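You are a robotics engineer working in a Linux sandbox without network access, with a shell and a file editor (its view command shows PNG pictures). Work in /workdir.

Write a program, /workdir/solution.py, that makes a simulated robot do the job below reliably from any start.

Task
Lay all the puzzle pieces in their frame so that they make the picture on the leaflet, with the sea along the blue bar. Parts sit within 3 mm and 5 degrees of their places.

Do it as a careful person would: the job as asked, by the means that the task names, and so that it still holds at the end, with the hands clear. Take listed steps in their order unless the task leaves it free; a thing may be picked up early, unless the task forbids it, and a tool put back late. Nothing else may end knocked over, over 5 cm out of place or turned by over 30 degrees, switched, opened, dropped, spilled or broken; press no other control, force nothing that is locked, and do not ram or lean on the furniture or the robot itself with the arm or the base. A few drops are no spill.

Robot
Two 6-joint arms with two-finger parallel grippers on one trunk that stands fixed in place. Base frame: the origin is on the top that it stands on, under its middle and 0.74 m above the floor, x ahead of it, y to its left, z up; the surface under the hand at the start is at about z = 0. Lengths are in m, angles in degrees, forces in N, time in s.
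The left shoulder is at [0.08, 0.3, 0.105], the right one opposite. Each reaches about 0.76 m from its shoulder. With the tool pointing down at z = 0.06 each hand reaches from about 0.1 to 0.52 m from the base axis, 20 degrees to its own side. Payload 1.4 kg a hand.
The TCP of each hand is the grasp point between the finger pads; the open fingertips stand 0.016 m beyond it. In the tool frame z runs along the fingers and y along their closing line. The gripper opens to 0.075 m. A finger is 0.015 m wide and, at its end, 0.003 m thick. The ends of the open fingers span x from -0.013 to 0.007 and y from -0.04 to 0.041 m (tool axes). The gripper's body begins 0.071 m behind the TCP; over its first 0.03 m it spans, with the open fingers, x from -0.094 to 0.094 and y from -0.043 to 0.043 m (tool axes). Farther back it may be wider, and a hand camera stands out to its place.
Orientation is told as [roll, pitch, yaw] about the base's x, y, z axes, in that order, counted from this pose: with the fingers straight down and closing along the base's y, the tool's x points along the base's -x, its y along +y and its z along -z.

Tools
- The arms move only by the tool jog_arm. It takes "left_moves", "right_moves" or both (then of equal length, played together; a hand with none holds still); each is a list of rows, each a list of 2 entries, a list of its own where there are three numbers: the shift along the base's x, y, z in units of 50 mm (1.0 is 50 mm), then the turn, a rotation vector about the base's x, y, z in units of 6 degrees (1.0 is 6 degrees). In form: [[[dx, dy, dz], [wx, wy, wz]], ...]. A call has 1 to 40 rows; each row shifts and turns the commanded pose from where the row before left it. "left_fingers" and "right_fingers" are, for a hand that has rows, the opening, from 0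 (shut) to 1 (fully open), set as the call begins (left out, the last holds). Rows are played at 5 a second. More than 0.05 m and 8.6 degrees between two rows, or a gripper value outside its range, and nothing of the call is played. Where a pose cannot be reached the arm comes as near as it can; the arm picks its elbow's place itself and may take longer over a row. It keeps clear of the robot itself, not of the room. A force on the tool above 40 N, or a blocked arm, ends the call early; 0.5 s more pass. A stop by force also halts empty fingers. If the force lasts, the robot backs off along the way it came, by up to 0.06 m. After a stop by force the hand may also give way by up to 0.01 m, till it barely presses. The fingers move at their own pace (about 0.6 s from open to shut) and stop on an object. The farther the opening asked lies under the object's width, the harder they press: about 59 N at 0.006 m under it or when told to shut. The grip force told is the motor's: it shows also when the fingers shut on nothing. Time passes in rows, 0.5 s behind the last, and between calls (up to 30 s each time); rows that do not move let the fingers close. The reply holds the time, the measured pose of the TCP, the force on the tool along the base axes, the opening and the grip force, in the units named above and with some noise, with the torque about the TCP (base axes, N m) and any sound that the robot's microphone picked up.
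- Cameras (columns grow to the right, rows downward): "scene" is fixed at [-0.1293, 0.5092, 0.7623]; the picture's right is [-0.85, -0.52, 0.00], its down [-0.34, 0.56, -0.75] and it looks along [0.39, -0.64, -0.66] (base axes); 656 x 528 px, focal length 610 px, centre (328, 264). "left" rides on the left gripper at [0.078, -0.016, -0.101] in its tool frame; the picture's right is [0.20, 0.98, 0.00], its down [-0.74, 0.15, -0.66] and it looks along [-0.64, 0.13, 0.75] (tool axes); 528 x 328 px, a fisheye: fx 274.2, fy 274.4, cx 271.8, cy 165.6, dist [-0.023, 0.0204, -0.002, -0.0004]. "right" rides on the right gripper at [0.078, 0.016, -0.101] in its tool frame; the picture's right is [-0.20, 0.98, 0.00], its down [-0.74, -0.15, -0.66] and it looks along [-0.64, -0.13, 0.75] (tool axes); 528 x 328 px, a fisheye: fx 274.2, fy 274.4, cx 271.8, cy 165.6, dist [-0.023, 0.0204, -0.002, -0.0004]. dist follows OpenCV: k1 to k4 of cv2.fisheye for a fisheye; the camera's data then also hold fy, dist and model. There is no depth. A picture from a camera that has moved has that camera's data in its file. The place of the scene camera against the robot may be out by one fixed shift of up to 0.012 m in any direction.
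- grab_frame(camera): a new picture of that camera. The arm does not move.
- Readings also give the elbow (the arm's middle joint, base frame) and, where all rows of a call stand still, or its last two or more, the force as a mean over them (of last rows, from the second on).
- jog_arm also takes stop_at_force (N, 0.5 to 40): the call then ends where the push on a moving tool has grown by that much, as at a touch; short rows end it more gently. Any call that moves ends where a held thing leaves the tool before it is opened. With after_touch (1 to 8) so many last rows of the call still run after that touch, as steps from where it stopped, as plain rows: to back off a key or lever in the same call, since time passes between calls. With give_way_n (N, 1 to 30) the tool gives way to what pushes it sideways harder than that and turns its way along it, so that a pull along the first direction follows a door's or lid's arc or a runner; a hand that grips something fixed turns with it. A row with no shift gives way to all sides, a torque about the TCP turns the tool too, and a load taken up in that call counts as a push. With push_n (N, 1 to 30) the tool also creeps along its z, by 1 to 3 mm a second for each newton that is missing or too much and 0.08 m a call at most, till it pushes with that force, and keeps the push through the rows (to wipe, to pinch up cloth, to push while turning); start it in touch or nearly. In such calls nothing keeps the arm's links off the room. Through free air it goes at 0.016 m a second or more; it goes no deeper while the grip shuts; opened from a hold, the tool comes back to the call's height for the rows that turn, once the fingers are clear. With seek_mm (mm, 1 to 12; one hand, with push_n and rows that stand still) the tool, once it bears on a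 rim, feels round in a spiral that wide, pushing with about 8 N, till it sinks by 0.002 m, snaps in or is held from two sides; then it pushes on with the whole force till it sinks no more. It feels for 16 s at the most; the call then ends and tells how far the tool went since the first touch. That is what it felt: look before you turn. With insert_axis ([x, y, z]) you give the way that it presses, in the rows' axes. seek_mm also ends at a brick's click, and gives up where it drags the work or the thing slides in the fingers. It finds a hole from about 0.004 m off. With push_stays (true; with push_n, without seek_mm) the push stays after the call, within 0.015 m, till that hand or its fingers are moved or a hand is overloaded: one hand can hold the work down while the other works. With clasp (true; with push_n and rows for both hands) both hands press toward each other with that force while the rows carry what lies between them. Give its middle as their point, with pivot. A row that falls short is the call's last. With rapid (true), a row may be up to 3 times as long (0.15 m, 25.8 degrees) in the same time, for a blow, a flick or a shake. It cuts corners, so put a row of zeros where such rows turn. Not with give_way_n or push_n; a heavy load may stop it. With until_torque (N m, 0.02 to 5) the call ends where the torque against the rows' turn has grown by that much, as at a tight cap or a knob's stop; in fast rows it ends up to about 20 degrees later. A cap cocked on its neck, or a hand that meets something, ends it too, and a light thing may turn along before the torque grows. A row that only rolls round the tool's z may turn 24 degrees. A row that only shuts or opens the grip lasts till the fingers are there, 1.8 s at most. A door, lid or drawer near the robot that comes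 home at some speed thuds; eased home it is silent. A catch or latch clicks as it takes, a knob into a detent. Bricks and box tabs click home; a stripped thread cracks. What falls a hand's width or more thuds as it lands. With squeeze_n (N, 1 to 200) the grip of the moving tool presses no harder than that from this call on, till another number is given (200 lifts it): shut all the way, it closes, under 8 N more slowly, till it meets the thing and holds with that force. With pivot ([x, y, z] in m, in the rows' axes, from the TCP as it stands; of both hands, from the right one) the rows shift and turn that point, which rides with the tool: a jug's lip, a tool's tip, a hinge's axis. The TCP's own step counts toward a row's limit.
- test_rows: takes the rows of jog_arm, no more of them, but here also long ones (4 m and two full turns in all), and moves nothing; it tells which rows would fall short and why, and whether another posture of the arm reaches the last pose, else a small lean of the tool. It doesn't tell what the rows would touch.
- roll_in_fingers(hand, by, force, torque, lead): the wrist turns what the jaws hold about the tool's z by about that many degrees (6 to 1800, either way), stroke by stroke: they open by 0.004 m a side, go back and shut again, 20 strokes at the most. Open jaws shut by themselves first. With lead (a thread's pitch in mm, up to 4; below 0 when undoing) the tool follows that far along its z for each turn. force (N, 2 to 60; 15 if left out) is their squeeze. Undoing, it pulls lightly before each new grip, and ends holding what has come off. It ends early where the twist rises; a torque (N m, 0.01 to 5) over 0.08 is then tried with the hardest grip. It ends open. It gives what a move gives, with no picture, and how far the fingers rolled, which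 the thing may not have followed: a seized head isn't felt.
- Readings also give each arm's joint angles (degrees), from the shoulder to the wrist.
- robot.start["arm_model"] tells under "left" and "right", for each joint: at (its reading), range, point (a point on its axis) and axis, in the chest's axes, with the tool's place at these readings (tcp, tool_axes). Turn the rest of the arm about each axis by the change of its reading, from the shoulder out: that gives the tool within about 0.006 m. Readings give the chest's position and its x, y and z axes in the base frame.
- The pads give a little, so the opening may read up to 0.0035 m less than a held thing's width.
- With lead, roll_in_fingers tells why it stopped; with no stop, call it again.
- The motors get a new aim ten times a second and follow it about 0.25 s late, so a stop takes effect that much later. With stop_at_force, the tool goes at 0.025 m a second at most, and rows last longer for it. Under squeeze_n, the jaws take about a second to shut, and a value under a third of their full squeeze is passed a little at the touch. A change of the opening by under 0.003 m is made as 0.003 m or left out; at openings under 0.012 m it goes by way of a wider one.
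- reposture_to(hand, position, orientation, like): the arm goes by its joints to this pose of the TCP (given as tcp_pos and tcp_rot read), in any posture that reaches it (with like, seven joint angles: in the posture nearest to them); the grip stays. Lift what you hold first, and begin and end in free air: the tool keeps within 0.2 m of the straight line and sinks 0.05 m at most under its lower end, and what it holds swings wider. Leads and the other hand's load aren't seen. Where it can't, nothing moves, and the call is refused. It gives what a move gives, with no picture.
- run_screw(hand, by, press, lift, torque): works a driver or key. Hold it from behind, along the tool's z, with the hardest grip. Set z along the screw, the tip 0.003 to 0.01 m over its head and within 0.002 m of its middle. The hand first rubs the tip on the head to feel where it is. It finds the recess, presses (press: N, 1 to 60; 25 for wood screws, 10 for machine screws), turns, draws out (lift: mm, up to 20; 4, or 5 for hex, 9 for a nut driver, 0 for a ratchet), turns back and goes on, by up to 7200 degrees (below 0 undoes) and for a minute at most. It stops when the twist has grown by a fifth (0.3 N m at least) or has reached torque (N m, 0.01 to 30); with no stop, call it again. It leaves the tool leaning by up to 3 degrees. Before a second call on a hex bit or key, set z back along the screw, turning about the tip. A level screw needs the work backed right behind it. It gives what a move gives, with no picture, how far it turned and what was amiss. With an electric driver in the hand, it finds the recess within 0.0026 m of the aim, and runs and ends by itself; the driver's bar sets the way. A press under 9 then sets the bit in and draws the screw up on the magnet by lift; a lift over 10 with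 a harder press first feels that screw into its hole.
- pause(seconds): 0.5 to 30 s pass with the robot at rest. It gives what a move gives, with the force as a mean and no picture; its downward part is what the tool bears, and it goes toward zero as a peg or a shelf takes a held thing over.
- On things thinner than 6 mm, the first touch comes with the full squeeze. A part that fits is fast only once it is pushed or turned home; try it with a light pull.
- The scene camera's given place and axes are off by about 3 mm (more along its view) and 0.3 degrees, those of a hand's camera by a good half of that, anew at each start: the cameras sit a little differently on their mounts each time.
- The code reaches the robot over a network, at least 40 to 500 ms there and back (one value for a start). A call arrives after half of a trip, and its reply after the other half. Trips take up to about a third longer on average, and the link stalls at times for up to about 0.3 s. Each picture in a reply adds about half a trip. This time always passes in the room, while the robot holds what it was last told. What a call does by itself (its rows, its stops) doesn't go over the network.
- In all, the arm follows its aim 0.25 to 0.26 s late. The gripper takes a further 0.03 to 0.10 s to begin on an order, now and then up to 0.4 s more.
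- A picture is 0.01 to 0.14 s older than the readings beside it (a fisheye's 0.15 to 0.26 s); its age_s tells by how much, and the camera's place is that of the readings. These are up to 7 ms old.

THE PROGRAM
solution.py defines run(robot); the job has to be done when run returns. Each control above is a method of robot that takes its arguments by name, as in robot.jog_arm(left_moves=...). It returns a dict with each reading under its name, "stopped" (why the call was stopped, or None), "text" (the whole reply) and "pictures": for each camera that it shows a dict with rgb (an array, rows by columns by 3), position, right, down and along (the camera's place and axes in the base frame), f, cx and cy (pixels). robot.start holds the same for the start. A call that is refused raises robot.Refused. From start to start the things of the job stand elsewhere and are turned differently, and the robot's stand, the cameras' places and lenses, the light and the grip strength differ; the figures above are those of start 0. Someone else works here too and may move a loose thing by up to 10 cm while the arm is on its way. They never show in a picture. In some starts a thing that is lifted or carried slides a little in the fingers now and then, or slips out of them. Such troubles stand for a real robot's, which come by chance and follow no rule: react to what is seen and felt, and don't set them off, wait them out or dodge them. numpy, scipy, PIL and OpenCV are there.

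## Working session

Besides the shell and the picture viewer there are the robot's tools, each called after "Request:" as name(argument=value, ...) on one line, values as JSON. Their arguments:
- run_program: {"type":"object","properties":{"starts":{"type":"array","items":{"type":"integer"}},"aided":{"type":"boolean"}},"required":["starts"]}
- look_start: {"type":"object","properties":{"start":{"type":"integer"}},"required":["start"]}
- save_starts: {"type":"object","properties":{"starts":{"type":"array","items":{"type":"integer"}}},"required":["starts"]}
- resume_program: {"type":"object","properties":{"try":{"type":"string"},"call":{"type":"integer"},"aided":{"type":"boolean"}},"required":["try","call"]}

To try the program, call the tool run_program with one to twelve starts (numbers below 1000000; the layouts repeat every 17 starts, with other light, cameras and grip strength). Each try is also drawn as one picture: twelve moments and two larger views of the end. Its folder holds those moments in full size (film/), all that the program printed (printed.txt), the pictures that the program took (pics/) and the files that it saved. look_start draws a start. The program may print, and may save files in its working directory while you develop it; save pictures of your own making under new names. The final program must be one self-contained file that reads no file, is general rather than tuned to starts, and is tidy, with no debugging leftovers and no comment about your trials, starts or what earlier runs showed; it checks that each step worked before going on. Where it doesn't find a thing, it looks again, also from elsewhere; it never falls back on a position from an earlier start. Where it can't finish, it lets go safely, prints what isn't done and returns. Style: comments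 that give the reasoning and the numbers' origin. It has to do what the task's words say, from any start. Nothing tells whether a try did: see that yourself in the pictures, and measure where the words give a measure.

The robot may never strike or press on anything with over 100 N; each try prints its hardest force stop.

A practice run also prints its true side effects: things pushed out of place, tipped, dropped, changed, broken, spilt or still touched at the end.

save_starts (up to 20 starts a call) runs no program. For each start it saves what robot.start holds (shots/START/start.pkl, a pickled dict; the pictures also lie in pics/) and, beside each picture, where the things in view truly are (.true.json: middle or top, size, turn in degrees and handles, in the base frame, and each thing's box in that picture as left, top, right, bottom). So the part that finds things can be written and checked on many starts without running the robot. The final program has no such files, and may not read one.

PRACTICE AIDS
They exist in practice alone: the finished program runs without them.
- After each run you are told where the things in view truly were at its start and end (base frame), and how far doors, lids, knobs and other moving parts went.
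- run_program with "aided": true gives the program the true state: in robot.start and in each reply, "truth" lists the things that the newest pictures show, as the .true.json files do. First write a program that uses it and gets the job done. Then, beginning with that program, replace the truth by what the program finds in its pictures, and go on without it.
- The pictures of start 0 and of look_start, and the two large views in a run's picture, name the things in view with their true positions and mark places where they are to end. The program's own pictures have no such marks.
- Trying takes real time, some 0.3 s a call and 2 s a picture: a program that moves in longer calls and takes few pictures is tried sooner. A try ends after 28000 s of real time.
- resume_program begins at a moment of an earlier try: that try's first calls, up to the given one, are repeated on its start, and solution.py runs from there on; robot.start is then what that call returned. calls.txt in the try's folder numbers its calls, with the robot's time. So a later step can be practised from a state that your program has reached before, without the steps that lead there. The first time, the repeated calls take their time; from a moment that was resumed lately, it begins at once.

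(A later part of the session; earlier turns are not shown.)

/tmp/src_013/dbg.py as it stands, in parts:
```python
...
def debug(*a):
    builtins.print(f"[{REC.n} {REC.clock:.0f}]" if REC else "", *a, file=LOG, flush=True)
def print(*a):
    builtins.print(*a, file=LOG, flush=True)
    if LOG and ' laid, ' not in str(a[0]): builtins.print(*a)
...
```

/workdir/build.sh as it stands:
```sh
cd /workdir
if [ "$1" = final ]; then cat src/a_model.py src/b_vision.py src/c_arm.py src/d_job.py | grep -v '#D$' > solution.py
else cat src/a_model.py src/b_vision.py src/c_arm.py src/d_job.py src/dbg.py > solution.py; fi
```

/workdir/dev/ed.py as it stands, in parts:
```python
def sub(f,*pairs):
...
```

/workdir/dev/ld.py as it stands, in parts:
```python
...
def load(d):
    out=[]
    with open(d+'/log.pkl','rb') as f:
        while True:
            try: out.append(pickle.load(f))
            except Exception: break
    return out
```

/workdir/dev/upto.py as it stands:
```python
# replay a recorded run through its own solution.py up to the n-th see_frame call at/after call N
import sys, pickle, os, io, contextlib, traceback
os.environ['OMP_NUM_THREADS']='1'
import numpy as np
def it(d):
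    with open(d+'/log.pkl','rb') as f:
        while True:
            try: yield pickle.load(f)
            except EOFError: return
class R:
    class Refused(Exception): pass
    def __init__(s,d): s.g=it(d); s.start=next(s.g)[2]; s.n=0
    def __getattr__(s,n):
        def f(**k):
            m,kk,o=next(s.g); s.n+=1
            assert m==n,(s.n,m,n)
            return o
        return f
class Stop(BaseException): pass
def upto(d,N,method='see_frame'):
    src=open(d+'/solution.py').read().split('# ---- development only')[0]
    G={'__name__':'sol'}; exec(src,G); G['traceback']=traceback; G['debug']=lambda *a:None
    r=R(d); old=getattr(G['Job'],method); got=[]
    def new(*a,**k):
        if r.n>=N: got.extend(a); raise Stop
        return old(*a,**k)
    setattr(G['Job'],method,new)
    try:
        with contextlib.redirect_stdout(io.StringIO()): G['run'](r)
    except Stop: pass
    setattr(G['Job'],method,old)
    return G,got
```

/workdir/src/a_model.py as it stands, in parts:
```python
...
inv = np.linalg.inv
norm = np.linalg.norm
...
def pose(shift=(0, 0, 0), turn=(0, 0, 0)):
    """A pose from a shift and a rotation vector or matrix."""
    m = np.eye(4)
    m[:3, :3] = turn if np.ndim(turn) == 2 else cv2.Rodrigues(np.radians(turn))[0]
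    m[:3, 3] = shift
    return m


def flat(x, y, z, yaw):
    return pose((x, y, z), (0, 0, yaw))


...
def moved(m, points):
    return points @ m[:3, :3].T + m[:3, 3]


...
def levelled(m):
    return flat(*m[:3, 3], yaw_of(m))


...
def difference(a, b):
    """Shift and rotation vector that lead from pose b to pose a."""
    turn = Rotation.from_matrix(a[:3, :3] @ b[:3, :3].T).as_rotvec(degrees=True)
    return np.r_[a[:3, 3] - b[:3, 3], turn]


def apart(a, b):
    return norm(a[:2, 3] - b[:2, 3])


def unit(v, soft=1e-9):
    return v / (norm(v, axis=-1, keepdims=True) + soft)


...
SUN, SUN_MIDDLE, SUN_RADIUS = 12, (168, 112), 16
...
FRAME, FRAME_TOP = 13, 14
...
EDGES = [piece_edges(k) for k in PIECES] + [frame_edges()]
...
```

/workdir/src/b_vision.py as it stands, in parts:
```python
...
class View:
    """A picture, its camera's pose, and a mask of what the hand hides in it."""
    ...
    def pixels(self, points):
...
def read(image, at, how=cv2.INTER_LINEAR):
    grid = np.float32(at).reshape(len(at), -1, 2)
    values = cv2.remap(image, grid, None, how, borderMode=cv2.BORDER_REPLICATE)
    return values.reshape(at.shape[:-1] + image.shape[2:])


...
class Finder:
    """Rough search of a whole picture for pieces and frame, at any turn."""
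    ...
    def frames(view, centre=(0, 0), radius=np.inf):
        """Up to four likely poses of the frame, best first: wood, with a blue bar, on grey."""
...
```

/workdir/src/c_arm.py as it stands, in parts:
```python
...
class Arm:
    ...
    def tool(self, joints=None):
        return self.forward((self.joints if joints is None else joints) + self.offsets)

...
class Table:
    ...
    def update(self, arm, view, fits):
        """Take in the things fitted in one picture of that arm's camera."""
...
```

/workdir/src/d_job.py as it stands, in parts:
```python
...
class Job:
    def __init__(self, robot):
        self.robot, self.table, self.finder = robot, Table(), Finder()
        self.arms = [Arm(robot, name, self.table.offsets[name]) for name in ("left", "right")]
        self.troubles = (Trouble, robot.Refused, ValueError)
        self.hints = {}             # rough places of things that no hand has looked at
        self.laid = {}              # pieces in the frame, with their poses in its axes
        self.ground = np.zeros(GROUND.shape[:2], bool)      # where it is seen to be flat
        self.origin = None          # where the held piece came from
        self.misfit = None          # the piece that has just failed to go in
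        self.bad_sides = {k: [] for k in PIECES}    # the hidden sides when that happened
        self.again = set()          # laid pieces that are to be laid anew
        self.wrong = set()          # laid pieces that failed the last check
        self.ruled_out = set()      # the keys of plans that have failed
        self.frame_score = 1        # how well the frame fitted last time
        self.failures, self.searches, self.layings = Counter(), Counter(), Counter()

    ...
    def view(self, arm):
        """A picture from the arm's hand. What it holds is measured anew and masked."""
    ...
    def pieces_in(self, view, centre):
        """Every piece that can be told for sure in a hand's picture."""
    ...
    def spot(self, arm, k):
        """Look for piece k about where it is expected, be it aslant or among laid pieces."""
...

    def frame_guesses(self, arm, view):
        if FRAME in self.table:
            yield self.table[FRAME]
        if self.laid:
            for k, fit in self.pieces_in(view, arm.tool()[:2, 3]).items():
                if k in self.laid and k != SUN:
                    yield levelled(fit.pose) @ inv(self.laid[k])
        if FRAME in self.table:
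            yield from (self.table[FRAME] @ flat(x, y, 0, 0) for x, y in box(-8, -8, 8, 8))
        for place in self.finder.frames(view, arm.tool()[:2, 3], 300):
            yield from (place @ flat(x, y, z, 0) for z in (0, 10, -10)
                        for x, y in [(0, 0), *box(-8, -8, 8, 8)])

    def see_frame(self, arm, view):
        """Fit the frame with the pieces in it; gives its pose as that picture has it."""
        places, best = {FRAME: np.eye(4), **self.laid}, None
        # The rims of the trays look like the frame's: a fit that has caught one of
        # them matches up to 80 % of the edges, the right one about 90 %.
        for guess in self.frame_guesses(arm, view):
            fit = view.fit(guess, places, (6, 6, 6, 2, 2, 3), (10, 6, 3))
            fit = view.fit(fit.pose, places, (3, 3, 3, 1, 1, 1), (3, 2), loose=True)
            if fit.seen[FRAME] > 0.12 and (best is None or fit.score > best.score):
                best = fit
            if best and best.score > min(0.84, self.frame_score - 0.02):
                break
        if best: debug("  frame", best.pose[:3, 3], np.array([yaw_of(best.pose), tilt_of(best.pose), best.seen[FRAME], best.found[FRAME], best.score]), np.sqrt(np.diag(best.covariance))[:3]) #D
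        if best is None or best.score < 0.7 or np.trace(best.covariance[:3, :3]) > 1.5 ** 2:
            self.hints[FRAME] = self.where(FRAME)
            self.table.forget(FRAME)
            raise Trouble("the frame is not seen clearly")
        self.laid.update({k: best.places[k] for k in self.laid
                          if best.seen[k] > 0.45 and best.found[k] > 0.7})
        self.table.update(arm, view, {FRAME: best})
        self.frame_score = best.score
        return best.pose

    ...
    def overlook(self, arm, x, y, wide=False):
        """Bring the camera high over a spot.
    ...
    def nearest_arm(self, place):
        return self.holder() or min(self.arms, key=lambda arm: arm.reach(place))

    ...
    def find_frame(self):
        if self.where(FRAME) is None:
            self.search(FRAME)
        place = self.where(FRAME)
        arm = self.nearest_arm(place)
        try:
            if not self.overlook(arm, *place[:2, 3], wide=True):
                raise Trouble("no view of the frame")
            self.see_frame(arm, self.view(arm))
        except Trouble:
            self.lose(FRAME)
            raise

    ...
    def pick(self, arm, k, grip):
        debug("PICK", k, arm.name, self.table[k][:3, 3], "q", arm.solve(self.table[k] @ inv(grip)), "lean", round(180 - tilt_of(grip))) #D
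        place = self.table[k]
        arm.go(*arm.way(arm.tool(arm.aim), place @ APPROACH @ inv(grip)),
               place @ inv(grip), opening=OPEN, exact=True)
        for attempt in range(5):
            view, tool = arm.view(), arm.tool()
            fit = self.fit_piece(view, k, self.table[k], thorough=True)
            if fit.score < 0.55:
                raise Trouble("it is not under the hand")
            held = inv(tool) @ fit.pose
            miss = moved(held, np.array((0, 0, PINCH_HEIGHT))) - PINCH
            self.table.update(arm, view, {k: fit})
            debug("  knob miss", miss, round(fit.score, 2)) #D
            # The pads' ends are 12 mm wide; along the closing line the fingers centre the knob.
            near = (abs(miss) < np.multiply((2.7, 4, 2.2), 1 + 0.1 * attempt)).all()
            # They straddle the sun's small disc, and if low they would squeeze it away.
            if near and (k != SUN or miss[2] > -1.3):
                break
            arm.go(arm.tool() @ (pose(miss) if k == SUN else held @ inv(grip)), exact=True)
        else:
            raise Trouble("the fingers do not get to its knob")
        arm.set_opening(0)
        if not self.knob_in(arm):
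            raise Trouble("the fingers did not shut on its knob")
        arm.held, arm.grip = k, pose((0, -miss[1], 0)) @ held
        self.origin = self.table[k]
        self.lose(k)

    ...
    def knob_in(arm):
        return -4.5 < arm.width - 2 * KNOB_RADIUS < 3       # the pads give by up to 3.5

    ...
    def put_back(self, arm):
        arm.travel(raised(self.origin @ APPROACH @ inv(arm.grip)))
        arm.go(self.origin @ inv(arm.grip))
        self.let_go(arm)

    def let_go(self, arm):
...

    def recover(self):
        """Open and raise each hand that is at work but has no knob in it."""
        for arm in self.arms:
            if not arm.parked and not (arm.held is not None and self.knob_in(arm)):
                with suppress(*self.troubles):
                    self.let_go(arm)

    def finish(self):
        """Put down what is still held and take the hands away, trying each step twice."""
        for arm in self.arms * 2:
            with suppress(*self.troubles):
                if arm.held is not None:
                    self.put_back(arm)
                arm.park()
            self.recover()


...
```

```bash
cd /workdir && cat > /tmp/t2.py <<'EOF'
import sys; sys.path.insert(0,'dev')
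from upto import *
import time
np.set_printoptions(precision=2,suppress=True,linewidth=200)
G,(job,arm,view)=upto('runs/017_start1014',93)
globals().update({k:v for k,v in G.items() if not k.startswith('__')})
places={FRAME:np.eye(4),**job.laid}; F=job.table[FRAME]
for spread,reaches in (((6,6,6,2,2,3),(10,6,3)),((15,15,8,2,2,5),(24,14,8,4)),((15,15,6,1.5,1.5,5),(36,24,14,8,4))):
    t=time.time(); best=None
    for y in range(-36,37,12):
        row=[]
        for x in range(-36,37,12):
            fit=view.fit(F@flat(x,y,0,0),places,spread,reaches); fit=view.fit(fit.pose,places,(3,3,3,1,1,1),(3,2),loose=True); row.append(fit.score)
            if best is None or fit.score>best.score: best=fit
        print(np.array(row))
    print(time.time()-t,best.score,difference(best.pose,F))
pickle.dump([dict(d='1014',n=93,pic=view.lens,cam=view.camera,hidden=view.hidden,laid=dict(job.laid),tool=arm.tool(),pose=best.pose,score=best.score)],open('runs/017_start1014/F.pkl','wb'))
EOF
python3 /tmp/t2.py
```

```text
[0.07 0.08 0.08 0.08 0.07 0.1  0.08]
[0.07 0.08 0.09 0.1  0.09 0.14 0.13]
[0.14 0.11 0.13 0.12 0.12 0.12 0.15]
[0.08 0.08 0.11 0.11 0.13 0.18 0.17]
[0.44 0.4  0.43 0.45 0.51 0.71 0.61]
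[0.08 0.07 0.1  0.09 0.11 0.13 0.14]
[0.09 0.09 0.09 0.1  0.09 0.13 0.12]
4.658347129821777 0.7123893805309734 [  3.34 -25.69   1.82   2.89  -1.87  -4.02]
[0.07 0.1  0.18 0.09 0.1  0.09 0.09]
[0.09 0.08 0.33 0.14 0.15 0.54 0.44]
[0.09 0.11 0.14 0.14 0.12 0.88 0.88]
[0.43 0.42 0.59 0.45 0.62 0.88 0.88]
[0.48 0.45 0.55 0.44 0.62 0.88 0.88]
[0.44 0.42 0.53 0.45 0.58 0.88 0.88]
[0.08 0.08 0.19 0.1  0.09 0.78 0.8 ]
8.477450609207153 0.880184331797235 [  1.41 -26.87   4.27  -0.04  -1.44  -6.61]
[0.08 0.07 0.08 0.08 0.08 0.11 0.1 ]
[0.09 0.11 0.12 0.13 0.12 0.88 0.88]
[0.1  0.12 0.57 0.44 0.62 0.88 0.88]
[0.49 0.45 0.59 0.57 0.62 0.88 0.88]
[0.49 0.41 0.56 0.44 0.62 0.88 0.88]
[0.52 0.42 0.56 0.42 0.58 0.88 0.88]
[0.07 0.41 0.53 0.45 0.57 0.88 0.88]
13.060556411743164 0.8822170900692841 [  1.51 -26.89   4.44  -0.04  -1.25  -6.61]
```

```bash
cd /workdir && cat dev/ed.py && cp -r src /tmp/src_v2 && cat > /tmp/e1.py <<'EOF'
import sys; sys.path.insert(0,'dev')
p='src/d_job.py'; s=open(p).read()
a=s.index('    def frame_guesses'); b=s.index('        if best: debug("  frame"')
s=s[:a]+'''    def frame_guesses(self, arm, view):
        if FRAME in self.table:
            yield self.table[FRAME]
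        if self.laid:
            for k, fit in self.pieces_in(view, arm.tool()[:2, 3]).items():
                if k in self.laid and k != SUN:
                    yield levelled(fit.pose) @ inv(self.laid[k])
        yield from self.finder.frames(view, arm.tool()[:2, 3], 300)

    def frame_fits(self, arm, view, places):
        """Rough fits of the frame: first right at each guess, then widely all round each.

        Until both have seen the frame, the two arms may differ by 30 mm about its place.
        """
        guesses = []
        for guess in self.frame_guesses(arm, view):
            guesses.append(guess)
            yield view.fit(guess, places, (6, 6, 6, 2, 2, 3), (10, 6, 3))
        for x, y, guess in product((0, 25, -25), (0, 25, -25), guesses):
            yield view.fit(guess @ flat(x, y, 0, 0), places, (15, 15, 8, 2, 2, 5), (24, 14, 8, 4))

    def see_frame(self, arm, view):
        """Fit the frame with the pieces in it; gives its pose as that picture has it."""
        places, best = {FRAME: np.eye(4), **self.laid}, None
        # The rims of the trays look like the frame's: a fit that has caught one of
        # them matches up to 80 % of the edges, the right one about 90 %.
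        for rough in self.frame_fits(arm, view, places):
            fit = view.fit(rough.pose, places, (3, 3, 3, 1, 1, 1), (3, 2), loose=True)
            if fit.seen[FRAME] > 0.12 and (best is None or fit.score > best.score):
                best = fit
            if best and best.score > min(0.84, self.frame_score - 0.02):
                break
'''+s[b:]
open(p,'w').write(s)
EOF
python3 /tmp/e1.py; sed -n 1,40p src/a_model.py
```

```text
def sub(f,*pairs):
    f='/workdir/src/'+f;s=open(f).read()
    for a,b in zip(pairs[::2],pairs[1::2]):
        if isinstance(a,tuple):
            assert s.count(a[0])==1,(s.count(a[0]),a[0]);i=s.index(a[0]);j=s.index(a[1],i);s=s[:i]+b+s[j:]
        else:
            assert s.count(a)==1,(s.count(a),a);s=s.replace(a,b)
    open(f,'w').write(s)
"""Lay the 13 pieces of the seaside puzzle in their frame, sea along the blue bar.

The cut and the print of the puzzle are kept as a drawing. Pieces and frame are
found by matching that drawing to the pictures, and measured by fitting its
edges. The arms' readings are too coarse for the 1.2 mm gap between pieces, so
each piece is taken by its knob and lined up with its neighbours in one and the
same picture before it is lowered. A piece that no arm can both fetch and lay is
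first set down where that can be done.

Lengths are in mm and angles in degrees; poses are 4 x 4 matrices.
"""
from collections import Counter, namedtuple
from contextlib import suppress
from copy import copy

import cv2
import numpy as np
from scipy.optimize import minimize
from scipy.spatial.transform import Rotation

inv = np.linalg.inv
norm = np.linalg.norm


# ------------------------------------------------------------------ geometry

def pose(shift=(0, 0, 0), turn=(0, 0, 0)):
    """A pose from a shift and a rotation vector or matrix."""
    m = np.eye(4)
    m[:3, :3] = turn if np.ndim(turn) == 2 else cv2.Rodrigues(np.radians(turn))[0]
    m[:3, 3] = shift
    return m


def flat(x, y, z, yaw):
    return pose((x, y, z), (0, 0, yaw))


def euler(axes, angles):
    return Rotation.from_euler(axes, angles, degrees=True).as_matrix()
```

```bash
cd /workdir && sed -i 's/^from copy import copy$/from copy import copy\nfrom itertools import product/' src/a_model.py && cat src/a_model.py src/b_vision.py src/c_arm.py src/d_job.py | grep -v '#D$' > /tmp/new.py && cat > dev/tF.py <<'EOF'
# see_frame from perturbed guesses
import sys,os,pickle,glob,time,types
os.environ['OMP_NUM_THREADS']='1'
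import numpy as np, cv2
cv2.setNumThreads(1)
np.set_printoptions(precision=1,suppress=True,linewidth=200)
exec(open(sys.argv[1]).read())
mode=sys.argv[2]
V=[v for f in sorted(glob.glob('runs/*/F.pkl')) for v in pickle.load(open(f,'rb'))]
finder=Finder(); rng=np.random.default_rng(int(sys.argv[3]) if len(sys.argv)>3 else 0); C=Counter(); t=time.time()
class T(dict):
    def update(s,*a): pass
    def forget(s,*a): pass
for v in V:
    view=View(v['pic'],v['cam']); view.hidden=v['hidden']
    e=rng.normal(0,(12,12,4,1.3,1.3,3.5))
    job=Job.__new__(Job); job.finder=finder; job.laid=dict(v['laid']); job.hints={}; job.frame_score=1; job.table=T()
    job.table[FRAME]=v['pose']@pose(e[:3],e[3:])
    if mode=='moved': job.table[FRAME]=v['pose']@flat(*rng.uniform(-70,70,2),0,rng.normal(0,8))
    arm=types.SimpleNamespace(tool=lambda:v['tool'])
    try:
        p=job.see_frame(arm,view); d=difference(p,v['pose'])
        ok=norm(d[:3])<2 and norm(d[3:])<1.2; C['ok' if ok else 'WRONG']+=1
        if not ok: print('wrong',v['d'],v['n'],len(v['laid']),e,d,round(job.frame_score,2),round(v['score'],2))
    except Trouble: C['fail']+=1; print('fail',v['d'],v['n'],len(v['laid']),e)
print(sys.argv[1:],C,round((time.time()-t)/len(V),1))
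EOF
(python3 dev/tF.py /tmp/final_v1.py near > /tmp/o1 &  python3 dev/tF.py /tmp/new.py near > /tmp/o2; wait); cat /tmp/o1 /tmp/o2
```

```text
fail runs/014_start110 83 3 [21.6 15.8  1.4 -1.6 -0.   2.3]
fail 1014 93 2 [-16.5  24.    3.8  -0.5  -1.1  -3.4]
['/tmp/final_v1.py', 'near'] Counter({'ok': 59, 'fail': 2}) 1.9
fail runs/014_start117 70 2 [12.  -7.4  7.3 -1.7 -0.9  3.3]
wrong runs/014_start136 21 0 [ 9.5 10.1  0.3 -1.9 -0.2 -2.7] [-1.1 18.1  0.5 -0.1  0.3 -0.1] 0.99 0.81
['/tmp/new.py', 'near'] Counter({'ok': 59, 'fail': 1, 'WRONG': 1}) 2.2
```

```bash
cd /workdir && (python3 dev/tF.py /tmp/final_v1.py moved > /tmp/o1 &  python3 dev/tF.py /tmp/new.py moved > /tmp/o2; wait); cat /tmp/o1 /tmp/o2
```

```text
fail runs/014_start102 23 0 [ 1.5 -1.6  2.6  0.1 -0.7  1.3]
fail runs/014_start110 83 3 [12.  -7.4  7.3 -1.7 -0.9  3.3]
fail runs/014_start117 20 0 [-3.4 18.9 -1.7 -1.   0.3  3.6]
fail runs/014_start117 70 2 [-27.    4.6  -2.3   0.1  -0.1   0.7]
fail runs/014_start136 21 0 [ -2.5 -12.5   2.5  -0.3  -0.6   1.8]
fail runs/014_start137 72 2 [-4.1 10.3 -2.   2.3  0.3 -1.3]
fail runs/014_start139 115 2 [ 6.7 -3.5  1.2 -1.6  1.1  4.2]
fail runs/014_start141 71 1 [-13.2   3.6   3.8  -0.1   0.5  -1.3]
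fail runs/014_start149 18 0 [ 1.3  6.8 -0.1  0.4  0.6  3. ]
fail runs/014_start149 42 1 [-10.7  14.1  -0.3   1.   -1.7  -6.8]
fail runs/014_start152 76 2 [-3.5  1.7 -2.2 -0.2  1.7 -3.4]
fail 1014 93 2 [  4.5 -13.7  -6.9  -0.4   0.4   4.5]
['/tmp/final_v1.py', 'moved'] Counter({'ok': 49, 'fail': 12}) 1.8
fail runs/014_start117 20 0 [-3.4 18.9 -1.7 -1.   0.3  3.6]
fail runs/014_start117 70 2 [-27.    4.6  -2.3   0.1  -0.1   0.7]
fail runs/014_start136 21 0 [ -2.5 -12.5   2.5  -0.3  -0.6   1.8]
fail runs/014_start137 72 2 [-4.1 10.3 -2.   2.3  0.3 -1.3]
fail runs/014_start139 115 2 [ 6.7 -3.5  1.2 -1.6  1.1  4.2]
fail runs/014_start141 71 1 [-13.2   3.6   3.8  -0.1   0.5  -1.3]
fail runs/014_start149 18 0 [ 1.3  6.8 -0.1  0.4  0.6  3. ]
fail runs/014_start152 76 2 [-3.5  1.7 -2.2 -0.2  1.7 -3.4]
fail 1014 93 2 [  4.5 -13.7  -6.9  -0.4   0.4   4.5]
['/tmp/new.py', 'moved'] Counter({'ok': 52, 'fail': 9}) 2.3
```

```bash
cd /workdir && cat > /tmp/t3.py <<'EOF'
import sys,os,pickle,glob,time,types
import numpy as np, cv2
np.set_printoptions(precision=2,suppress=True,linewidth=200)
exec(open('/tmp/new.py').read())
v=[v for v in pickle.load(open('runs/014_start117/F.pkl','rb')) if v['n']==70][0]
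view=View(v['pic'],v['cam']); view.hidden=v['hidden']
F=v['pose']@pose((12,-7.4,7.3),(-1.7,-.9,3.3)); places={FRAME:np.eye(4),**v['laid']}
for spread,reaches in (((6,6,6,2,2,3),(10,6,3)),((15,15,8,2,2,5),(24,14,8,4)),((12,12,8,2,2,5),(16,10,6,3))):
    for y in range(-24,25,8):
        row=[]
        for x in range(-24,25,8):
            fit=view.fit(F@flat(x,y,0,0),places,spread,reaches); fit=view.fit(fit.pose,places,(3,3,3,1,1,1),(3,2),loose=True); row.append(fit.score)
        print(np.array(row))
    print()
fit=view.fit(F,places,(15,15,8,2,2,5),(24,14,8,4))
im=cv2.resize(view.lens['rgb'],None,fx=2,fy=2,interpolation=cv2.INTER_CUBIC).copy()
for P,c in ((fit.pose,(255,0,0)),(v['pose'],(0,255,0))):
    for k,m in places.items():
        for p in view.pixels(moved(P@m,EDGES[k].points)): cv2.circle(im,(int(p[0]*2+1),int(p[1]*2+1)),1,c,-1)
cv2.imwrite('/tmp/m.png',im[...,::-1])
EOF
python3 /tmp/t3.py
```

```text
[0.26 0.25 0.12 0.13 0.13 0.12 0.12]
[0.35 0.31 0.11 0.18 0.19 0.15 0.11]
[0.43 0.43 0.15 0.23 0.34 0.14 0.13]
[0.57 0.58 0.35 0.42 0.39 0.36 0.32]
[0.98 0.98 0.98 0.7  0.61 0.62 0.37]
[0.49 0.59 0.15 0.27 0.18 0.09 0.12]
[0.36 0.37 0.13 0.22 0.17 0.21 0.12]

[0.29 0.26 0.12 0.14 0.12 0.13 0.11]
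[0.32 0.31 0.19 0.19 0.17 0.16 0.13]
[0.57 0.53 0.38 0.43 0.34 0.31 0.31]
[0.57 0.59 0.52 0.44 0.41 0.62 0.42]
[0.98 0.98 0.98 0.7  0.62 0.62 0.58]
[0.98 0.98 0.98 0.68 0.62 0.6  0.51]
[0.38 0.41 0.37 0.25 0.19 0.16 0.21]

[0.28 0.26 0.17 0.13 0.12 0.13 0.13]
[0.29 0.28 0.15 0.18 0.21 0.18 0.14]
[0.57 0.52 0.23 0.43 0.34 0.31 0.31]
[0.58 0.59 0.58 0.42 0.43 0.41 0.33]
[0.98 0.98 0.98 0.7  0.62 0.61 0.51]
[0.98 0.98 0.98 0.7  0.52 0.24 0.14]
[0.4  0.39 0.36 0.25 0.19 0.23 0.22]
```

View /tmp/m.png

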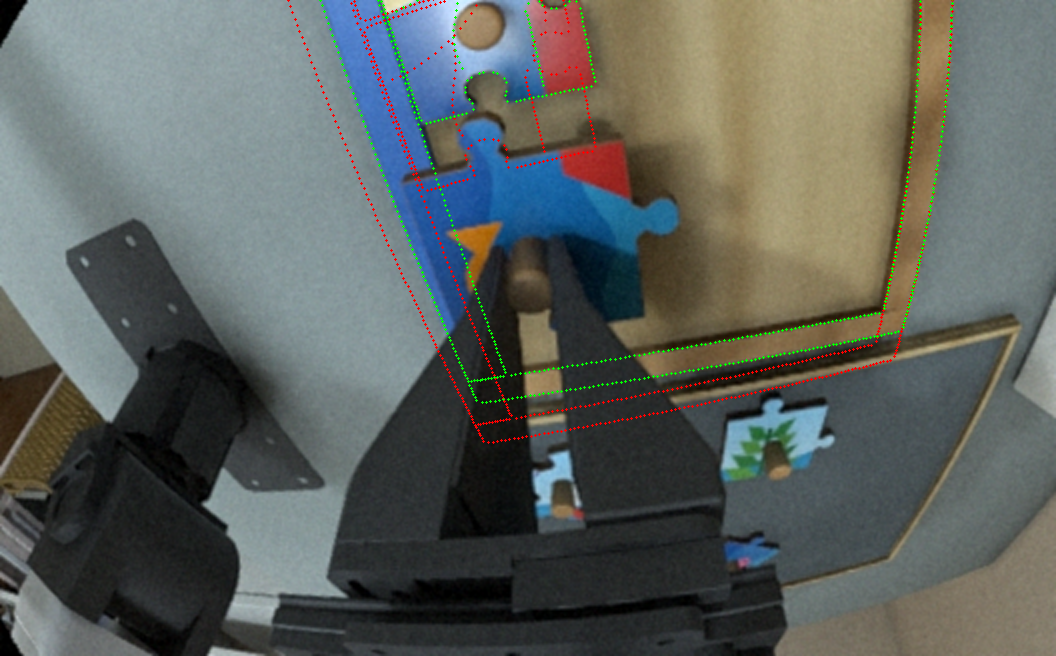

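```bash
cd /workdir && cat > /tmp/e2.py <<'EOF'
import sys; sys.path.insert(0,'dev')
from ed import sub
sub('d_job.py',('    def frame_fits','    def see_frame'),'''    def frame_fits(self, arm, view, places):
        """Rough fits of the frame: first right at each guess, then widely all round each.

        Until both have seen the frame, the two arms may differ by 30 mm about its place.
        A fit finds the right edge of a bar only from within the bar's width, 14 mm.
        """
        guesses, steps = [], (0, 14, -14, 28, -28)
        for guess in self.frame_guesses(arm, view):
            yield view.fit(guess, places, (6, 6, 6, 2, 2, 3), (10, 6, 3))
            if all(apart(guess, other) > 7 for other in guesses):
                guesses.append(guess)
        for (x, y), guess in product(sorted(product(steps, steps), key=norm), guesses):
            yield view.fit(guess @ flat(x, y, 0, 0), places, (15, 15, 8, 2, 2, 5), (24, 14, 8, 4))

''')
EOF
python3 /tmp/e2.py; grep -n "FRAME_OUTER\|BLUE_BAR\|FRAME_INNER" src/a_model.py; cat src/a_model.py src/b_vision.py src/c_arm.py src/d_job.py | grep -v '#D$' > /tmp/new.py;  (python3 dev/tF.py /tmp/new.py near 0 > /tmp/o1 &  python3 dev/tF.py /tmp/new.py moved > /tmp/o2; wait); cat /tmp/o1 /tmp/o2; (python3 dev/tF.py /tmp/new.py near 1 > /tmp/o1 &  python3 dev/tF.py /tmp/new.py near 2 > /tmp/o2; wait); cat /tmp/o1 /tmp/o2
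```

```text
93:FRAME_INNER, FRAME_OUTER = (-112.7, -84.7, 112.7, 84.7), (-126.9, -101.8, 126.9, 98.9)
94:BLUE_BAR = (-112.7, -101.8, 112.7, -84.7)
265:    for line in (box(*FRAME_OUTER), box(*FRAME_INNER)[::-1]):
267:        blue = depth_in(box(*BLUE_BAR), points) > -0.1
269:    for end in np.roll(box(*BLUE_BAR), 1, 0).reshape(2, 2, 2):
wrong runs/014_start136 21 0 [ 9.5 10.1  0.3 -1.9 -0.2 -2.7] [-1.1 18.1  0.5 -0.1  0.3 -0.1] 0.99 0.81
['/tmp/new.py', 'near', '0'] Counter({'ok': 60, 'WRONG': 1}) 2.2
fail runs/014_start117 20 0 [-3.4 18.9 -1.7 -1.   0.3  3.6]
fail runs/014_start117 70 2 [-27.    4.6  -2.3   0.1  -0.1   0.7]
wrong runs/014_start136 21 0 [ -2.5 -12.5   2.5  -0.3  -0.6   1.8] [-18.6   3.6  18.5  -0.    1.5   0.1] 0.7 0.81
fail runs/014_start137 72 2 [-4.1 10.3 -2.   2.3  0.3 -1.3]
fail runs/014_start139 115 2 [ 6.7 -3.5  1.2 -1.6  1.1  4.2]
fail runs/014_start141 71 1 [-13.2   3.6   3.8  -0.1   0.5  -1.3]
fail runs/014_start152 76 2 [-3.5  1.7 -2.2 -0.2  1.7 -3.4]
['/tmp/new.py', 'moved'] Counter({'ok': 54, 'fail': 6, 'WRONG': 1}) 3.3
wrong runs/014_start136 21 0 [ 18.3 -18.3  -9.9   0.8   3.3  -3.5] [-1.1 18.1  0.5 -0.1  0.3 -0.1] 0.99 0.81
['/tmp/new.py', 'near', '1'] Counter({'ok': 60, 'WRONG': 1}) 1.5
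wrong runs/014_start136 21 0 [-8.9 -0.5 -0.7  0.9  1.  -2.3] [-1.1 18.1  0.5 -0.1  0.3 -0.1] 0.99 0.81
['/tmp/new.py', 'near', '2'] Counter({'ok': 60, 'WRONG': 1}) 1.9
```

```bash
cd /workdir && cat > /tmp/e3.py <<'EOF'
import sys; sys.path.insert(0,'dev')
from ed import sub
sub('d_job.py',
'''        arm = self.nearest_arm(place)
        try:
            if not self.overlook(arm, *place[:2, 3], wide=True):
''','''        arm = self.nearest_arm(place)
        # An arm may reach only the frame's near end. Each new try begins at another spot.
        nearer = np.roll((0, 60, 120), -self.failures[FRAME])
        spots = place[:2, 3] + np.outer(nearer, unit(arm.foot[:2] - place[:2, 3]))
        try:
            if not any(self.overlook(arm, *spot, wide=True) for spot in spots):
''',
'''        self.misfit = None          # the piece that has just failed to go in
''','''        self.hitches = 0            # how often something went wrong since it was picked up
        self.misfit = None          # the piece that has just failed to go in
''',
'''        self.origin = self.table[k]
''','''        self.origin, self.hitches = self.table[k], 0
''',
('    def recover(self):','    def finish(self):'),'''    def recover(self):
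        """Open and raise each hand that is at work but has no knob in it.

        A piece that keeps giving trouble is put back, which frees both the view
        and the choice of arm and grip.
        """
        self.hitches += 1
        for arm in self.arms:
            with suppress(*self.troubles):
                if arm.held is None or not self.knob_in(arm):
                    if not arm.parked:
                        self.let_go(arm)
                elif self.hitches > 3:
                    self.put_back(arm)

''')
EOF
python3 /tmp/e3.py; bash build.sh; cat runs/014*/debug.txt | awk '$3=="grip"{print $(NF-1)}' | sort -n | awk '{a[NR]=$1}END{print NR, a[1],a[2],a[3],a[5],a[10],a[20],a[int(NR/10)],a[int(NR/2)]}';  cat runs/014*/debug.txt | awk '$3=="knob"{print $NF}' | sort -n | head -8 | tr '\n' ' '
```

```text
937 0.74 0.75 0.76 0.76 0.78 0.8 0.88 0.95
0.77 0.87 0.87 0.88 0.89 0.89 0.9 0.9 
```

Request:
run_program(starts=[1014,1031,1048,1065,1082,1099,1009,1023])

```text
start 1014: the program ran to its end; ended at 1099 s after 516 calls; force stops 0; side effects: none; picture: runs/018_start1014/film.png
truly, at the start (base frame, m): puzzle frame middle [0.316, -0.1, 0.007], turned -90.0 degrees; puzzle piece middle [0.169, 0.327, 0.012], turned -12.0 degrees; puzzle piece middle [0.379, -0.389, 0.018], turned -37.0 degrees; puzzle piece middle [0.247, 0.214, 0.018], turned -169.0 degrees; puzzle piece middle [0.356, -0.548, 0.018], turned 129.0 degrees; puzzle piece middle [0.477, -0.05, 0.012], turned -138.0 degrees; puzzle piece middle [0.251, -0.362, 0.018], turned 6.0 degrees; puzzle piece middle [0.461, 0.184, 0.018], turned -91.0 degrees; puzzle piece middle [0.356, 0.092, 0.018], turned -4.0 degrees; puzzle piece middle [0.356, 0.19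, 0.018], turned -6.0 degrees; puzzle piece middle [0.248, -0.547, 0.018], turned 5.0 degrees; puzzle piece middle [0.243, -0.449, 0.018], turned 4.0 degrees; puzzle piece middle [0.252, 0.092, 0.018], turned 0.0 degrees; round sun piece middle [0.392, 0.27, 0.018], turned -175.0 degrees; first puzzle tray middle [0.356, 0.19, 0.006], turned -90.0 degrees; second puzzle tray middle [0.347, -0.444, 0.006], turned -87.0 degrees
truly, at the end (base frame, m): puzzle frame middle [0.317, -0.1, 0.007], turned -90.0 degrees; puzzle piece middle [0.268, -0.016, 0.02], turned -90.0 degrees; puzzle piece middle [0.261, -0.066, 0.02], turned -90.0 degrees; puzzle piece middle [0.267, -0.123, 0.02], turned -89.0 degrees; puzzle piece middle [0.262, -0.179, 0.02], turned -90.0 degrees; puzzle piece middle [0.323, -0.022, 0.02], turned -90.0 degrees; puzzle piece middle [0.311, -0.078, 0.02], turned -90.0 degrees; puzzle piece middle [0.324, -0.134, 0.02], turned -90.0 degrees; puzzle piece middle [0.311, -0.184, 0.02], turned -90.0 degrees; puzzle piece middle [0.372, -0.016, 0.02], turned -90.0 degrees; puzzle piece middle [0.367, -0.066, 0.02], turned -89.0 degrees; puzzle piece middle [0.373, -0.121, 0.02], turned -90.0 degrees; puzzle piece middle [0.367, -0.178, 0.02], turned -90.0 degrees; round sun piece middle [0.345, -0.155, 0.02], turned 142.0 degrees; second puzzle tray middle [0.347, -0.444, 0.006], turned -87.0 degrees; first puzzle tray middle [0.356, 0.19, 0.006], turned -90.0 degrees
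piece 7: it does not go into its hole
the puzzle is laid
real 1348 cpu 172 calls 516 clock 1098.8

start 1031: the program ran to its end; ended at 1063 s after 502 calls; force stops 0; side effects: none; picture: runs/018_start1031/film.png
truly, at the start (base frame, m): puzzle frame middle [0.316, -0.1, 0.007], turned -90.0 degrees; puzzle piece middle [0.169, 0.327, 0.012], turned -12.0 degrees; puzzle piece middle [0.379, -0.389, 0.018], turned -37.0 degrees; puzzle piece middle [0.247, 0.214, 0.018], turned -169.0 degrees; puzzle piece middle [0.356, -0.548, 0.018], turned 129.0 degrees; puzzle piece middle [0.477, -0.05, 0.012], turned -138.0 degrees; puzzle piece middle [0.251, -0.362, 0.018], turned 6.0 degrees; puzzle piece middle [0.461, 0.184, 0.018], turned -91.0 degrees; puzzle piece middle [0.356, 0.092, 0.018], turned -4.0 degrees; puzzle piece middle [0.356, 0.19, 0.018], turned -6.0 degrees; puzzle piece middle [0.248, -0.547, 0.018], turned 5.0 degrees; puzzle piece middle [0.243, -0.449, 0.018], turned 4.0 degrees; puzzle piece middle [0.252, 0.092, 0.018], turned 0.0 degrees; round sun piece middle [0.392, 0.27, 0.018], turned -175.0 degrees; first puzzle tray middle [0.356, 0.19, 0.006], turned -90.0 degrees; second puzzle tray middle [0.347, -0.444, 0.006], turned -87.0 degrees
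truly, at the end (base frame, m): puzzle frame middle [0.317, -0.1, 0.007], turned -90.0 degrees; puzzle piece middle [0.269, -0.016, 0.02], turned -90.0 degrees; puzzle piece middle [0.261, -0.066, 0.02], turned -90.0 degrees; puzzle piece middle [0.267, -0.123, 0.02], turned -90.0 degrees; puzzle piece middle [0.261, -0.179, 0.02], turned -90.0 degrees; puzzle piece middle [0.323, -0.022, 0.02], turned -90.0 degrees; puzzle piece middle [0.311, -0.078, 0.02], turned -90.0 degrees; puzzle piece middle [0.323, -0.135, 0.02], turned -90.0 degrees; puzzle piece middle [0.311, -0.184, 0.02], turned -90.0 degrees; puzzle piece middle [0.374, -0.016, 0.02], turned -90.0 degrees; puzzle piece middle [0.367, -0.066, 0.02], turned -90.0 degrees; puzzle piece middle [0.373, -0.122, 0.02], turned -90.0 degrees; puzzle piece middle [0.368, -0.178, 0.02], turned -90.0 degrees; round sun piece middle [0.345, -0.156, 0.02], turned -72.0 degrees; second puzzle tray middle [0.347, -0.444, 0.006], turned -87.0 degrees; first puzzle tray middle [0.357, 0.19, 0.006], turned -90.0 degrees
piece 8: the frame is not seen clearly
piece 8: the frame is not seen clearly
the puzzle is laid
real 1417 cpu 179 calls 502 clock 1062.6

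start 1048: the program ran to its end; ended at 887 s after 420 calls; force stops 0; side effects: none; picture: runs/018_start1048/film.png
truly, at the start (base frame, m): puzzle frame middle [0.316, -0.1, 0.007], turned -90.0 degrees; puzzle piece middle [0.169, 0.327, 0.012], turned -12.0 degrees; puzzle piece middle [0.379, -0.389, 0.018], turned -37.0 degrees; puzzle piece middle [0.247, 0.214, 0.018], turned -169.0 degrees; puzzle piece middle [0.356, -0.548, 0.018], turned 129.0 degrees; puzzle piece middle [0.477, -0.05, 0.012], turned -138.0 degrees; puzzle piece middle [0.251, -0.362, 0.018], turned 6.0 degrees; puzzle piece middle [0.461, 0.184, 0.018], turned -91.0 degrees; puzzle piece middle [0.356, 0.092, 0.018], turned -4.0 degrees; puzzle piece middle [0.356, 0.19, 0.018], turned -6.0 degrees; puzzle piece middle [0.248, -0.547, 0.018], turned 5.0 degrees; puzzle piece middle [0.243, -0.449, 0.018], turned 4.0 degrees; puzzle piece middle [0.252, 0.092, 0.018], turned 0.0 degrees; round sun piece middle [0.392, 0.27, 0.018], turned -175.0 degrees; first puzzle tray middle [0.356, 0.19, 0.006], turned -90.0 degrees; second puzzle tray middle [0.347, -0.444, 0.006], turned -87.0 degrees
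truly, at the end (base frame, m): puzzle frame middle [0.316, -0.1, 0.007], turned -90.0 degrees; puzzle piece middle [0.268, -0.016, 0.02], turned -90.0 degrees; puzzle piece middle [0.261, -0.066, 0.02], turned -90.0 degrees; puzzle piece middle [0.267, -0.123, 0.02], turned -90.0 degrees; puzzle piece middle [0.261, -0.179, 0.02], turned -90.0 degrees; puzzle piece middle [0.323, -0.022, 0.02], turned -90.0 degrees; puzzle piece middle [0.311, -0.078, 0.02], turned -90.0 degrees; puzzle piece middle [0.323, -0.135, 0.02], turned -90.0 degrees; puzzle piece middle [0.311, -0.184, 0.02], turned -90.0 degrees; puzzle piece middle [0.374, -0.016, 0.02], turned -90.0 degrees; puzzle piece middle [0.367, -0.066, 0.02], turned -90.0 degrees; puzzle piece middle [0.372, -0.122, 0.02], turned -90.0 degrees; puzzle piece middle [0.366, -0.179, 0.02], turned -90.0 degrees; round sun piece middle [0.344, -0.156, 0.02], turned -35.0 degrees; second puzzle tray middle [0.347, -0.444, 0.006], turned -87.0 degrees; first puzzle tray middle [0.356, 0.19, 0.006], turned -90.0 degrees
the puzzle is laid
real 1142 cpu 191 calls 420 clock 886.6

start 1065: the program ran to its end; ended at 866 s after 433 calls; force stops 0; side effects: none; picture: runs/018_start1065/film.png
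truly, at the start (base frame, m): puzzle frame middle [0.316, -0.1, 0.007], turned -90.0 degrees; puzzle piece middle [0.169, 0.327, 0.012], turned -12.0 degrees; puzzle piece middle [0.379, -0.389, 0.018], turned -37.0 degrees; puzzle piece middle [0.247, 0.214, 0.018], turned -169.0 degrees; puzzle piece middle [0.356, -0.548, 0.018], turned 129.0 degrees; puzzle piece middle [0.477, -0.05, 0.012], turned -138.0 degrees; puzzle piece middle [0.251, -0.362, 0.018], turned 6.0 degrees; puzzle piece middle [0.461, 0.184, 0.018], turned -91.0 degrees; puzzle piece middle [0.356, 0.092, 0.018], turned -4.0 degrees; puzzle piece middle [0.356, 0.19, 0.018], turned -6.0 degrees; puzzle piece middle [0.248, -0.547, 0.018], turned 5.0 degrees; puzzle piece middle [0.243, -0.449, 0.018], turned 4.0 degrees; puzzle piece middle [0.252, 0.092, 0.018], turned 0.0 degrees; round sun piece middle [0.392, 0.27, 0.018], turned -175.0 degrees; first puzzle tray middle [0.356, 0.19, 0.006], turned -90.0 degrees; second puzzle tray middle [0.347, -0.444, 0.006], turned -87.0 degrees
truly, at the end (base frame, m): puzzle frame middle [0.316, -0.1, 0.007], turned -90.0 degrees; puzzle piece middle [0.268, -0.016, 0.02], turned -90.0 degrees; puzzle piece middle [0.262, -0.066, 0.02], turned -90.0 degrees; puzzle piece middle [0.267, -0.122, 0.02], turned -90.0 degrees; puzzle piece middle [0.261, -0.178, 0.02], turned -90.0 degrees; puzzle piece middle [0.323, -0.023, 0.02], turned -90.0 degrees; puzzle piece middle [0.312, -0.078, 0.02], turned -90.0 degrees; puzzle piece middle [0.324, -0.134, 0.02], turned -90.0 degrees; puzzle piece middle [0.312, -0.184, 0.02], turned -90.0 degrees; puzzle piece middle [0.374, -0.016, 0.02], turned -90.0 degrees; puzzle piece middle [0.368, -0.066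, 0.02], turned -90.0 degrees; puzzle piece middle [0.373, -0.121, 0.02], turned -90.0 degrees; puzzle piece middle [0.368, -0.179, 0.02], turned -90.0 degrees; round sun piece middle [0.345, -0.156, 0.02], turned -26.0 degrees; second puzzle tray middle [0.347, -0.444, 0.006], turned -87.0 degrees; first puzzle tray middle [0.356, 0.19, 0.006], turned -90.0 degrees
the puzzle is laid
real 1015 cpu 93 calls 433 clock 865.6

start 1082: the program ran to its end; ended at 876 s after 445 calls; force stops 0; side effects: none; picture: runs/018_start1082/film.png
truly, at the start (base frame, m): puzzle frame middle [0.316, -0.1, 0.007], turned -90.0 degrees; puzzle piece middle [0.169, 0.327, 0.012], turned -12.0 degrees; puzzle piece middle [0.379, -0.389, 0.018], turned -37.0 degrees; puzzle piece middle [0.247, 0.214, 0.018], turned -169.0 degrees; puzzle piece middle [0.356, -0.548, 0.018], turned 129.0 degrees; puzzle piece middle [0.477, -0.05, 0.012], turned -138.0 degrees; puzzle piece middle [0.251, -0.362, 0.018], turned 6.0 degrees; puzzle piece middle [0.461, 0.184, 0.018], turned -91.0 degrees; puzzle piece middle [0.356, 0.092, 0.018], turned -4.0 degrees; puzzle piece middle [0.356, 0.19, 0.018], turned -6.0 degrees; puzzle piece middle [0.248, -0.547, 0.018], turned 5.0 degrees; puzzle piece middle [0.243, -0.449, 0.018], turned 4.0 degrees; puzzle piece middle [0.252, 0.092, 0.018], turned 0.0 degrees; round sun piece middle [0.392, 0.27, 0.018], turned -175.0 degrees; first puzzle tray middle [0.356, 0.19, 0.006], turned -90.0 degrees; second puzzle tray middle [0.347, -0.444, 0.006], turned -87.0 degrees
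truly, at the end (base frame, m): puzzle frame middle [0.316, -0.1, 0.007], turned -90.0 degrees; puzzle piece middle [0.268, -0.016, 0.02], turned -90.0 degrees; puzzle piece middle [0.261, -0.066, 0.02], turned -90.0 degrees; puzzle piece middle [0.267, -0.123, 0.02], turned -90.0 degrees; puzzle piece middle [0.261, -0.178, 0.02], turned -90.0 degrees; puzzle piece middle [0.323, -0.022, 0.02], turned -90.0 degrees; puzzle piece middle [0.311, -0.078, 0.02], turned -90.0 degrees; puzzle piece middle [0.324, -0.134, 0.02], turned -90.0 degrees; puzzle piece middle [0.311, -0.184, 0.02], turned -90.0 degrees; puzzle piece middle [0.374, -0.016, 0.02], turned -91.0 degrees; puzzle piece middle [0.367, -0.066, 0.02], turned -90.0 degrees; puzzle piece middle [0.373, -0.121, 0.02], turned -90.0 degrees; puzzle piece middle [0.367, -0.178, 0.02], turned -90.0 degrees; round sun piece middle [0.345, -0.156, 0.02], turned 145.0 degrees; second puzzle tray middle [0.347, -0.444, 0.006], turned -87.0 degrees; first puzzle tray middle [0.357, 0.189, 0.006], turned -90.0 degrees
the puzzle is laid
real 1142 cpu 133 calls 445 clock 876.4

start 1099: the program ran to its end; ended at 1022 s after 459 calls; force stops 0; side effects: none; picture: runs/018_start1099/film.png
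truly, at the start (base frame, m): puzzle frame middle [0.316, -0.1, 0.007], turned -90.0 degrees; puzzle piece middle [0.169, 0.327, 0.012], turned -12.0 degrees; puzzle piece middle [0.379, -0.389, 0.018], turned -37.0 degrees; puzzle piece middle [0.247, 0.214, 0.018], turned -169.0 degrees; puzzle piece middle [0.356, -0.548, 0.018], turned 129.0 degrees; puzzle piece middle [0.477, -0.05, 0.012], turned -138.0 degrees; puzzle piece middle [0.251, -0.362, 0.018], turned 6.0 degrees; puzzle piece middle [0.461, 0.184, 0.018], turned -91.0 degrees; puzzle piece middle [0.356, 0.092, 0.018], turned -4.0 degrees; puzzle piece middle [0.356, 0.19, 0.018], turned -6.0 degrees; puzzle piece middle [0.248, -0.547, 0.018], turned 5.0 degrees; puzzle piece middle [0.243, -0.449, 0.018], turned 4.0 degrees; puzzle piece middle [0.252, 0.092, 0.018], turned 0.0 degrees; round sun piece middle [0.392, 0.27, 0.018], turned -175.0 degrees; first puzzle tray middle [0.356, 0.19, 0.006], turned -90.0 degrees; second puzzle tray middle [0.347, -0.444, 0.006], turned -87.0 degrees
truly, at the end (base frame, m): puzzle frame middle [0.316, -0.1, 0.007], turned -90.0 degrees; puzzle piece middle [0.268, -0.016, 0.02], turned -90.0 degrees; puzzle piece middle [0.261, -0.066, 0.02], turned -90.0 degrees; puzzle piece middle [0.267, -0.123, 0.02], turned -90.0 degrees; puzzle piece middle [0.261, -0.178, 0.02], turned -90.0 degrees; puzzle piece middle [0.322, -0.022, 0.02], turned -90.0 degrees; puzzle piece middle [0.311, -0.078, 0.02], turned -90.0 degrees; puzzle piece middle [0.323, -0.135, 0.02], turned -90.0 degrees; puzzle piece middle [0.311, -0.184, 0.02], turned -90.0 degrees; puzzle piece middle [0.374, -0.016, 0.02], turned -90.0 degrees; puzzle piece middle [0.368, -0.065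, 0.02], turned -90.0 degrees; puzzle piece middle [0.373, -0.122, 0.02], turned -89.0 degrees; puzzle piece middle [0.368, -0.178, 0.02], turned -90.0 degrees; round sun piece middle [0.345, -0.156, 0.02], turned -16.0 degrees; second puzzle tray middle [0.347, -0.444, 0.006], turned -87.0 degrees; first puzzle tray middle [0.356, 0.19, 0.006], turned -90.0 degrees
the puzzle is laid
real 1317 cpu 194 calls 459 clock 1021.9

start 1009: the program ran to its end; ended at 918 s after 487 calls; force stops 0; side effects: none; picture: runs/018_start1009/film.png
truly, at the start (base frame, m): puzzle frame middle [0.266, 0.2, 0.007], turned -90.0 degrees; puzzle piece middle [0.217, 0.59, 0.018], turned 0.0 degrees; puzzle piece middle [0.421, -0.064, 0.018], turned -116.0 degrees; puzzle piece middle [0.223, 0.485, 0.018], turned 175.0 degrees; puzzle piece middle [0.3, -0.089, 0.018], turned -6.0 degrees; puzzle piece middle [0.337, 0.012, 0.018], turned 90.0 degrees; puzzle piece middle [0.214, -0.004, 0.018], turned 3.0 degrees; puzzle piece middle [0.42, 0.558, 0.018], turned -134.0 degrees; puzzle piece middle [0.419, 0.256, 0.012], turned 27.0 degrees; puzzle piece middle [0.33, 0.447, 0.018], turned 141.0 degrees; puzzle piece middle [0.202, -0.188, 0.018], turned 2.0 degrees; puzzle piece middle [0.093, -0.084, 0.012], turned -92.0 degrees; puzzle piece middle [0.212, 0.394, 0.018], turned 0.0 degrees; round sun piece middle [0.33, 0.557, 0.018], turned 156.0 degrees; first puzzle tray middle [0.315, 0.492, 0.006], turned -90.0 degrees; second puzzle tray middle [0.306, -0.09, 0.006], turned -90.0 degrees
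truly, at the end (base frame, m): puzzle frame middle [0.266, 0.2, 0.007], turned -90.0 degrees; puzzle piece middle [0.218, 0.284, 0.02], turned -90.0 degrees; puzzle piece middle [0.211, 0.235, 0.02], turned -90.0 degrees; puzzle piece middle [0.217, 0.179, 0.02], turned -90.0 degrees; puzzle piece middle [0.211, 0.123, 0.02], turned -90.0 degrees; puzzle piece middle [0.272, 0.278, 0.02], turned -90.0 degrees; puzzle piece middle [0.261, 0.223, 0.02], turned -90.0 degrees; puzzle piece middle [0.273, 0.167, 0.02], turned -90.0 degrees; puzzle piece middle [0.261, 0.117, 0.02], turned -90.0 degrees; puzzle piece middle [0.323, 0.284, 0.02], turned -90.0 degrees; puzzle piece middle [0.316, 0.235, 0.02], turned -90.0 degrees; puzzle piece middle [0.322, 0.179, 0.02], turned -90.0 degrees; puzzle piece middle [0.316, 0.123, 0.02], turned -90.0 degrees; round sun piece middle [0.295, 0.145, 0.02], turned -106.0 degrees; first puzzle tray middle [0.315, 0.492, 0.006], turned -90.0 degrees; box of coloured card middle [-0.055, -0.63, 0.029], turned -180.0 degrees
piece 3: it does not go into its hole
piece 3: it does not go into its hole
the puzzle is laid
real 1139 cpu 76 calls 487 clock 917.5

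start 1023: the program ran to its end; ended at 726 s after 366 calls; force stops 0; side effects: none; picture: runs/018_start1023/film.png
truly, at the start (base frame, m): puzzle frame middle [0.266, 0.2, 0.007], turned -90.0 degrees; puzzle piece middle [0.208, 0.589, 0.018], turned -1.0 degrees; puzzle piece middle [0.395, -0.095, 0.018], turned -2.0 degrees; puzzle piece middle [0.081, 0.468, 0.012], turned -9.0 degrees; puzzle piece middle [0.294, -0.182, 0.018], turned -58.0 degrees; puzzle piece middle [0.306, -0.001, 0.018], turned 0.0 degrees; puzzle piece middle [0.208, -0.017, 0.018], turned 5.0 degrees; puzzle piece middle [0.411, 0.484, 0.018], turned -91.0 degrees; puzzle piece middle [0.425, 0.128, 0.012], turned 176.0 degrees; puzzle piece middle [0.318, 0.433, 0.018], turned 29.0 degrees; puzzle piece middle [0.204, -0.202, 0.018], turned 5.0 degrees; puzzle piece middle [0.199, -0.104, 0.018], turned 4.0 degrees; puzzle piece middle [0.202, 0.392, 0.018], turned 0.0 degrees; round sun piece middle [0.347, 0.575, 0.018], turned -75.0 degrees; first puzzle tray middle [0.306, 0.49, 0.006], turned -90.0 degrees; second puzzle tray middle [0.304, -0.099, 0.006], turned -88.0 degrees
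truly, at the end (base frame, m): puzzle frame middle [0.266, 0.2, 0.007], turned -90.0 degrees; puzzle piece middle [0.218, 0.284, 0.02], turned -90.0 degrees; puzzle piece middle [0.211, 0.235, 0.02], turned -90.0 degrees; puzzle piece middle [0.217, 0.178, 0.02], turned -90.0 degrees; puzzle piece middle [0.211, 0.122, 0.02], turned -90.0 degrees; puzzle piece middle [0.273, 0.278, 0.02], turned -90.0 degrees; puzzle piece middle [0.261, 0.223, 0.02], turned -90.0 degrees; puzzle piece middle [0.273, 0.167, 0.02], turned -90.0 degrees; puzzle piece middle [0.261, 0.116, 0.02], turned -90.0 degrees; puzzle piece middle [0.322, 0.284, 0.02], turned -90.0 degrees; puzzle piece middle [0.317, 0.235, 0.02], turned -90.0 degrees; puzzle piece middle [0.322, 0.179, 0.02], turned -90.0 degrees; puzzle piece middle [0.317, 0.122, 0.02], turned -90.0 degrees; round sun piece middle [0.294, 0.145, 0.02], turned -145.0 degrees; first puzzle tray middle [0.306, 0.49, 0.006], turned -90.0 degrees; box of coloured card middle [-0.055, -0.63, 0.029], turned -180.0 degrees
the puzzle is laid
real 880 cpu 71 calls 366 clock 726.3
```

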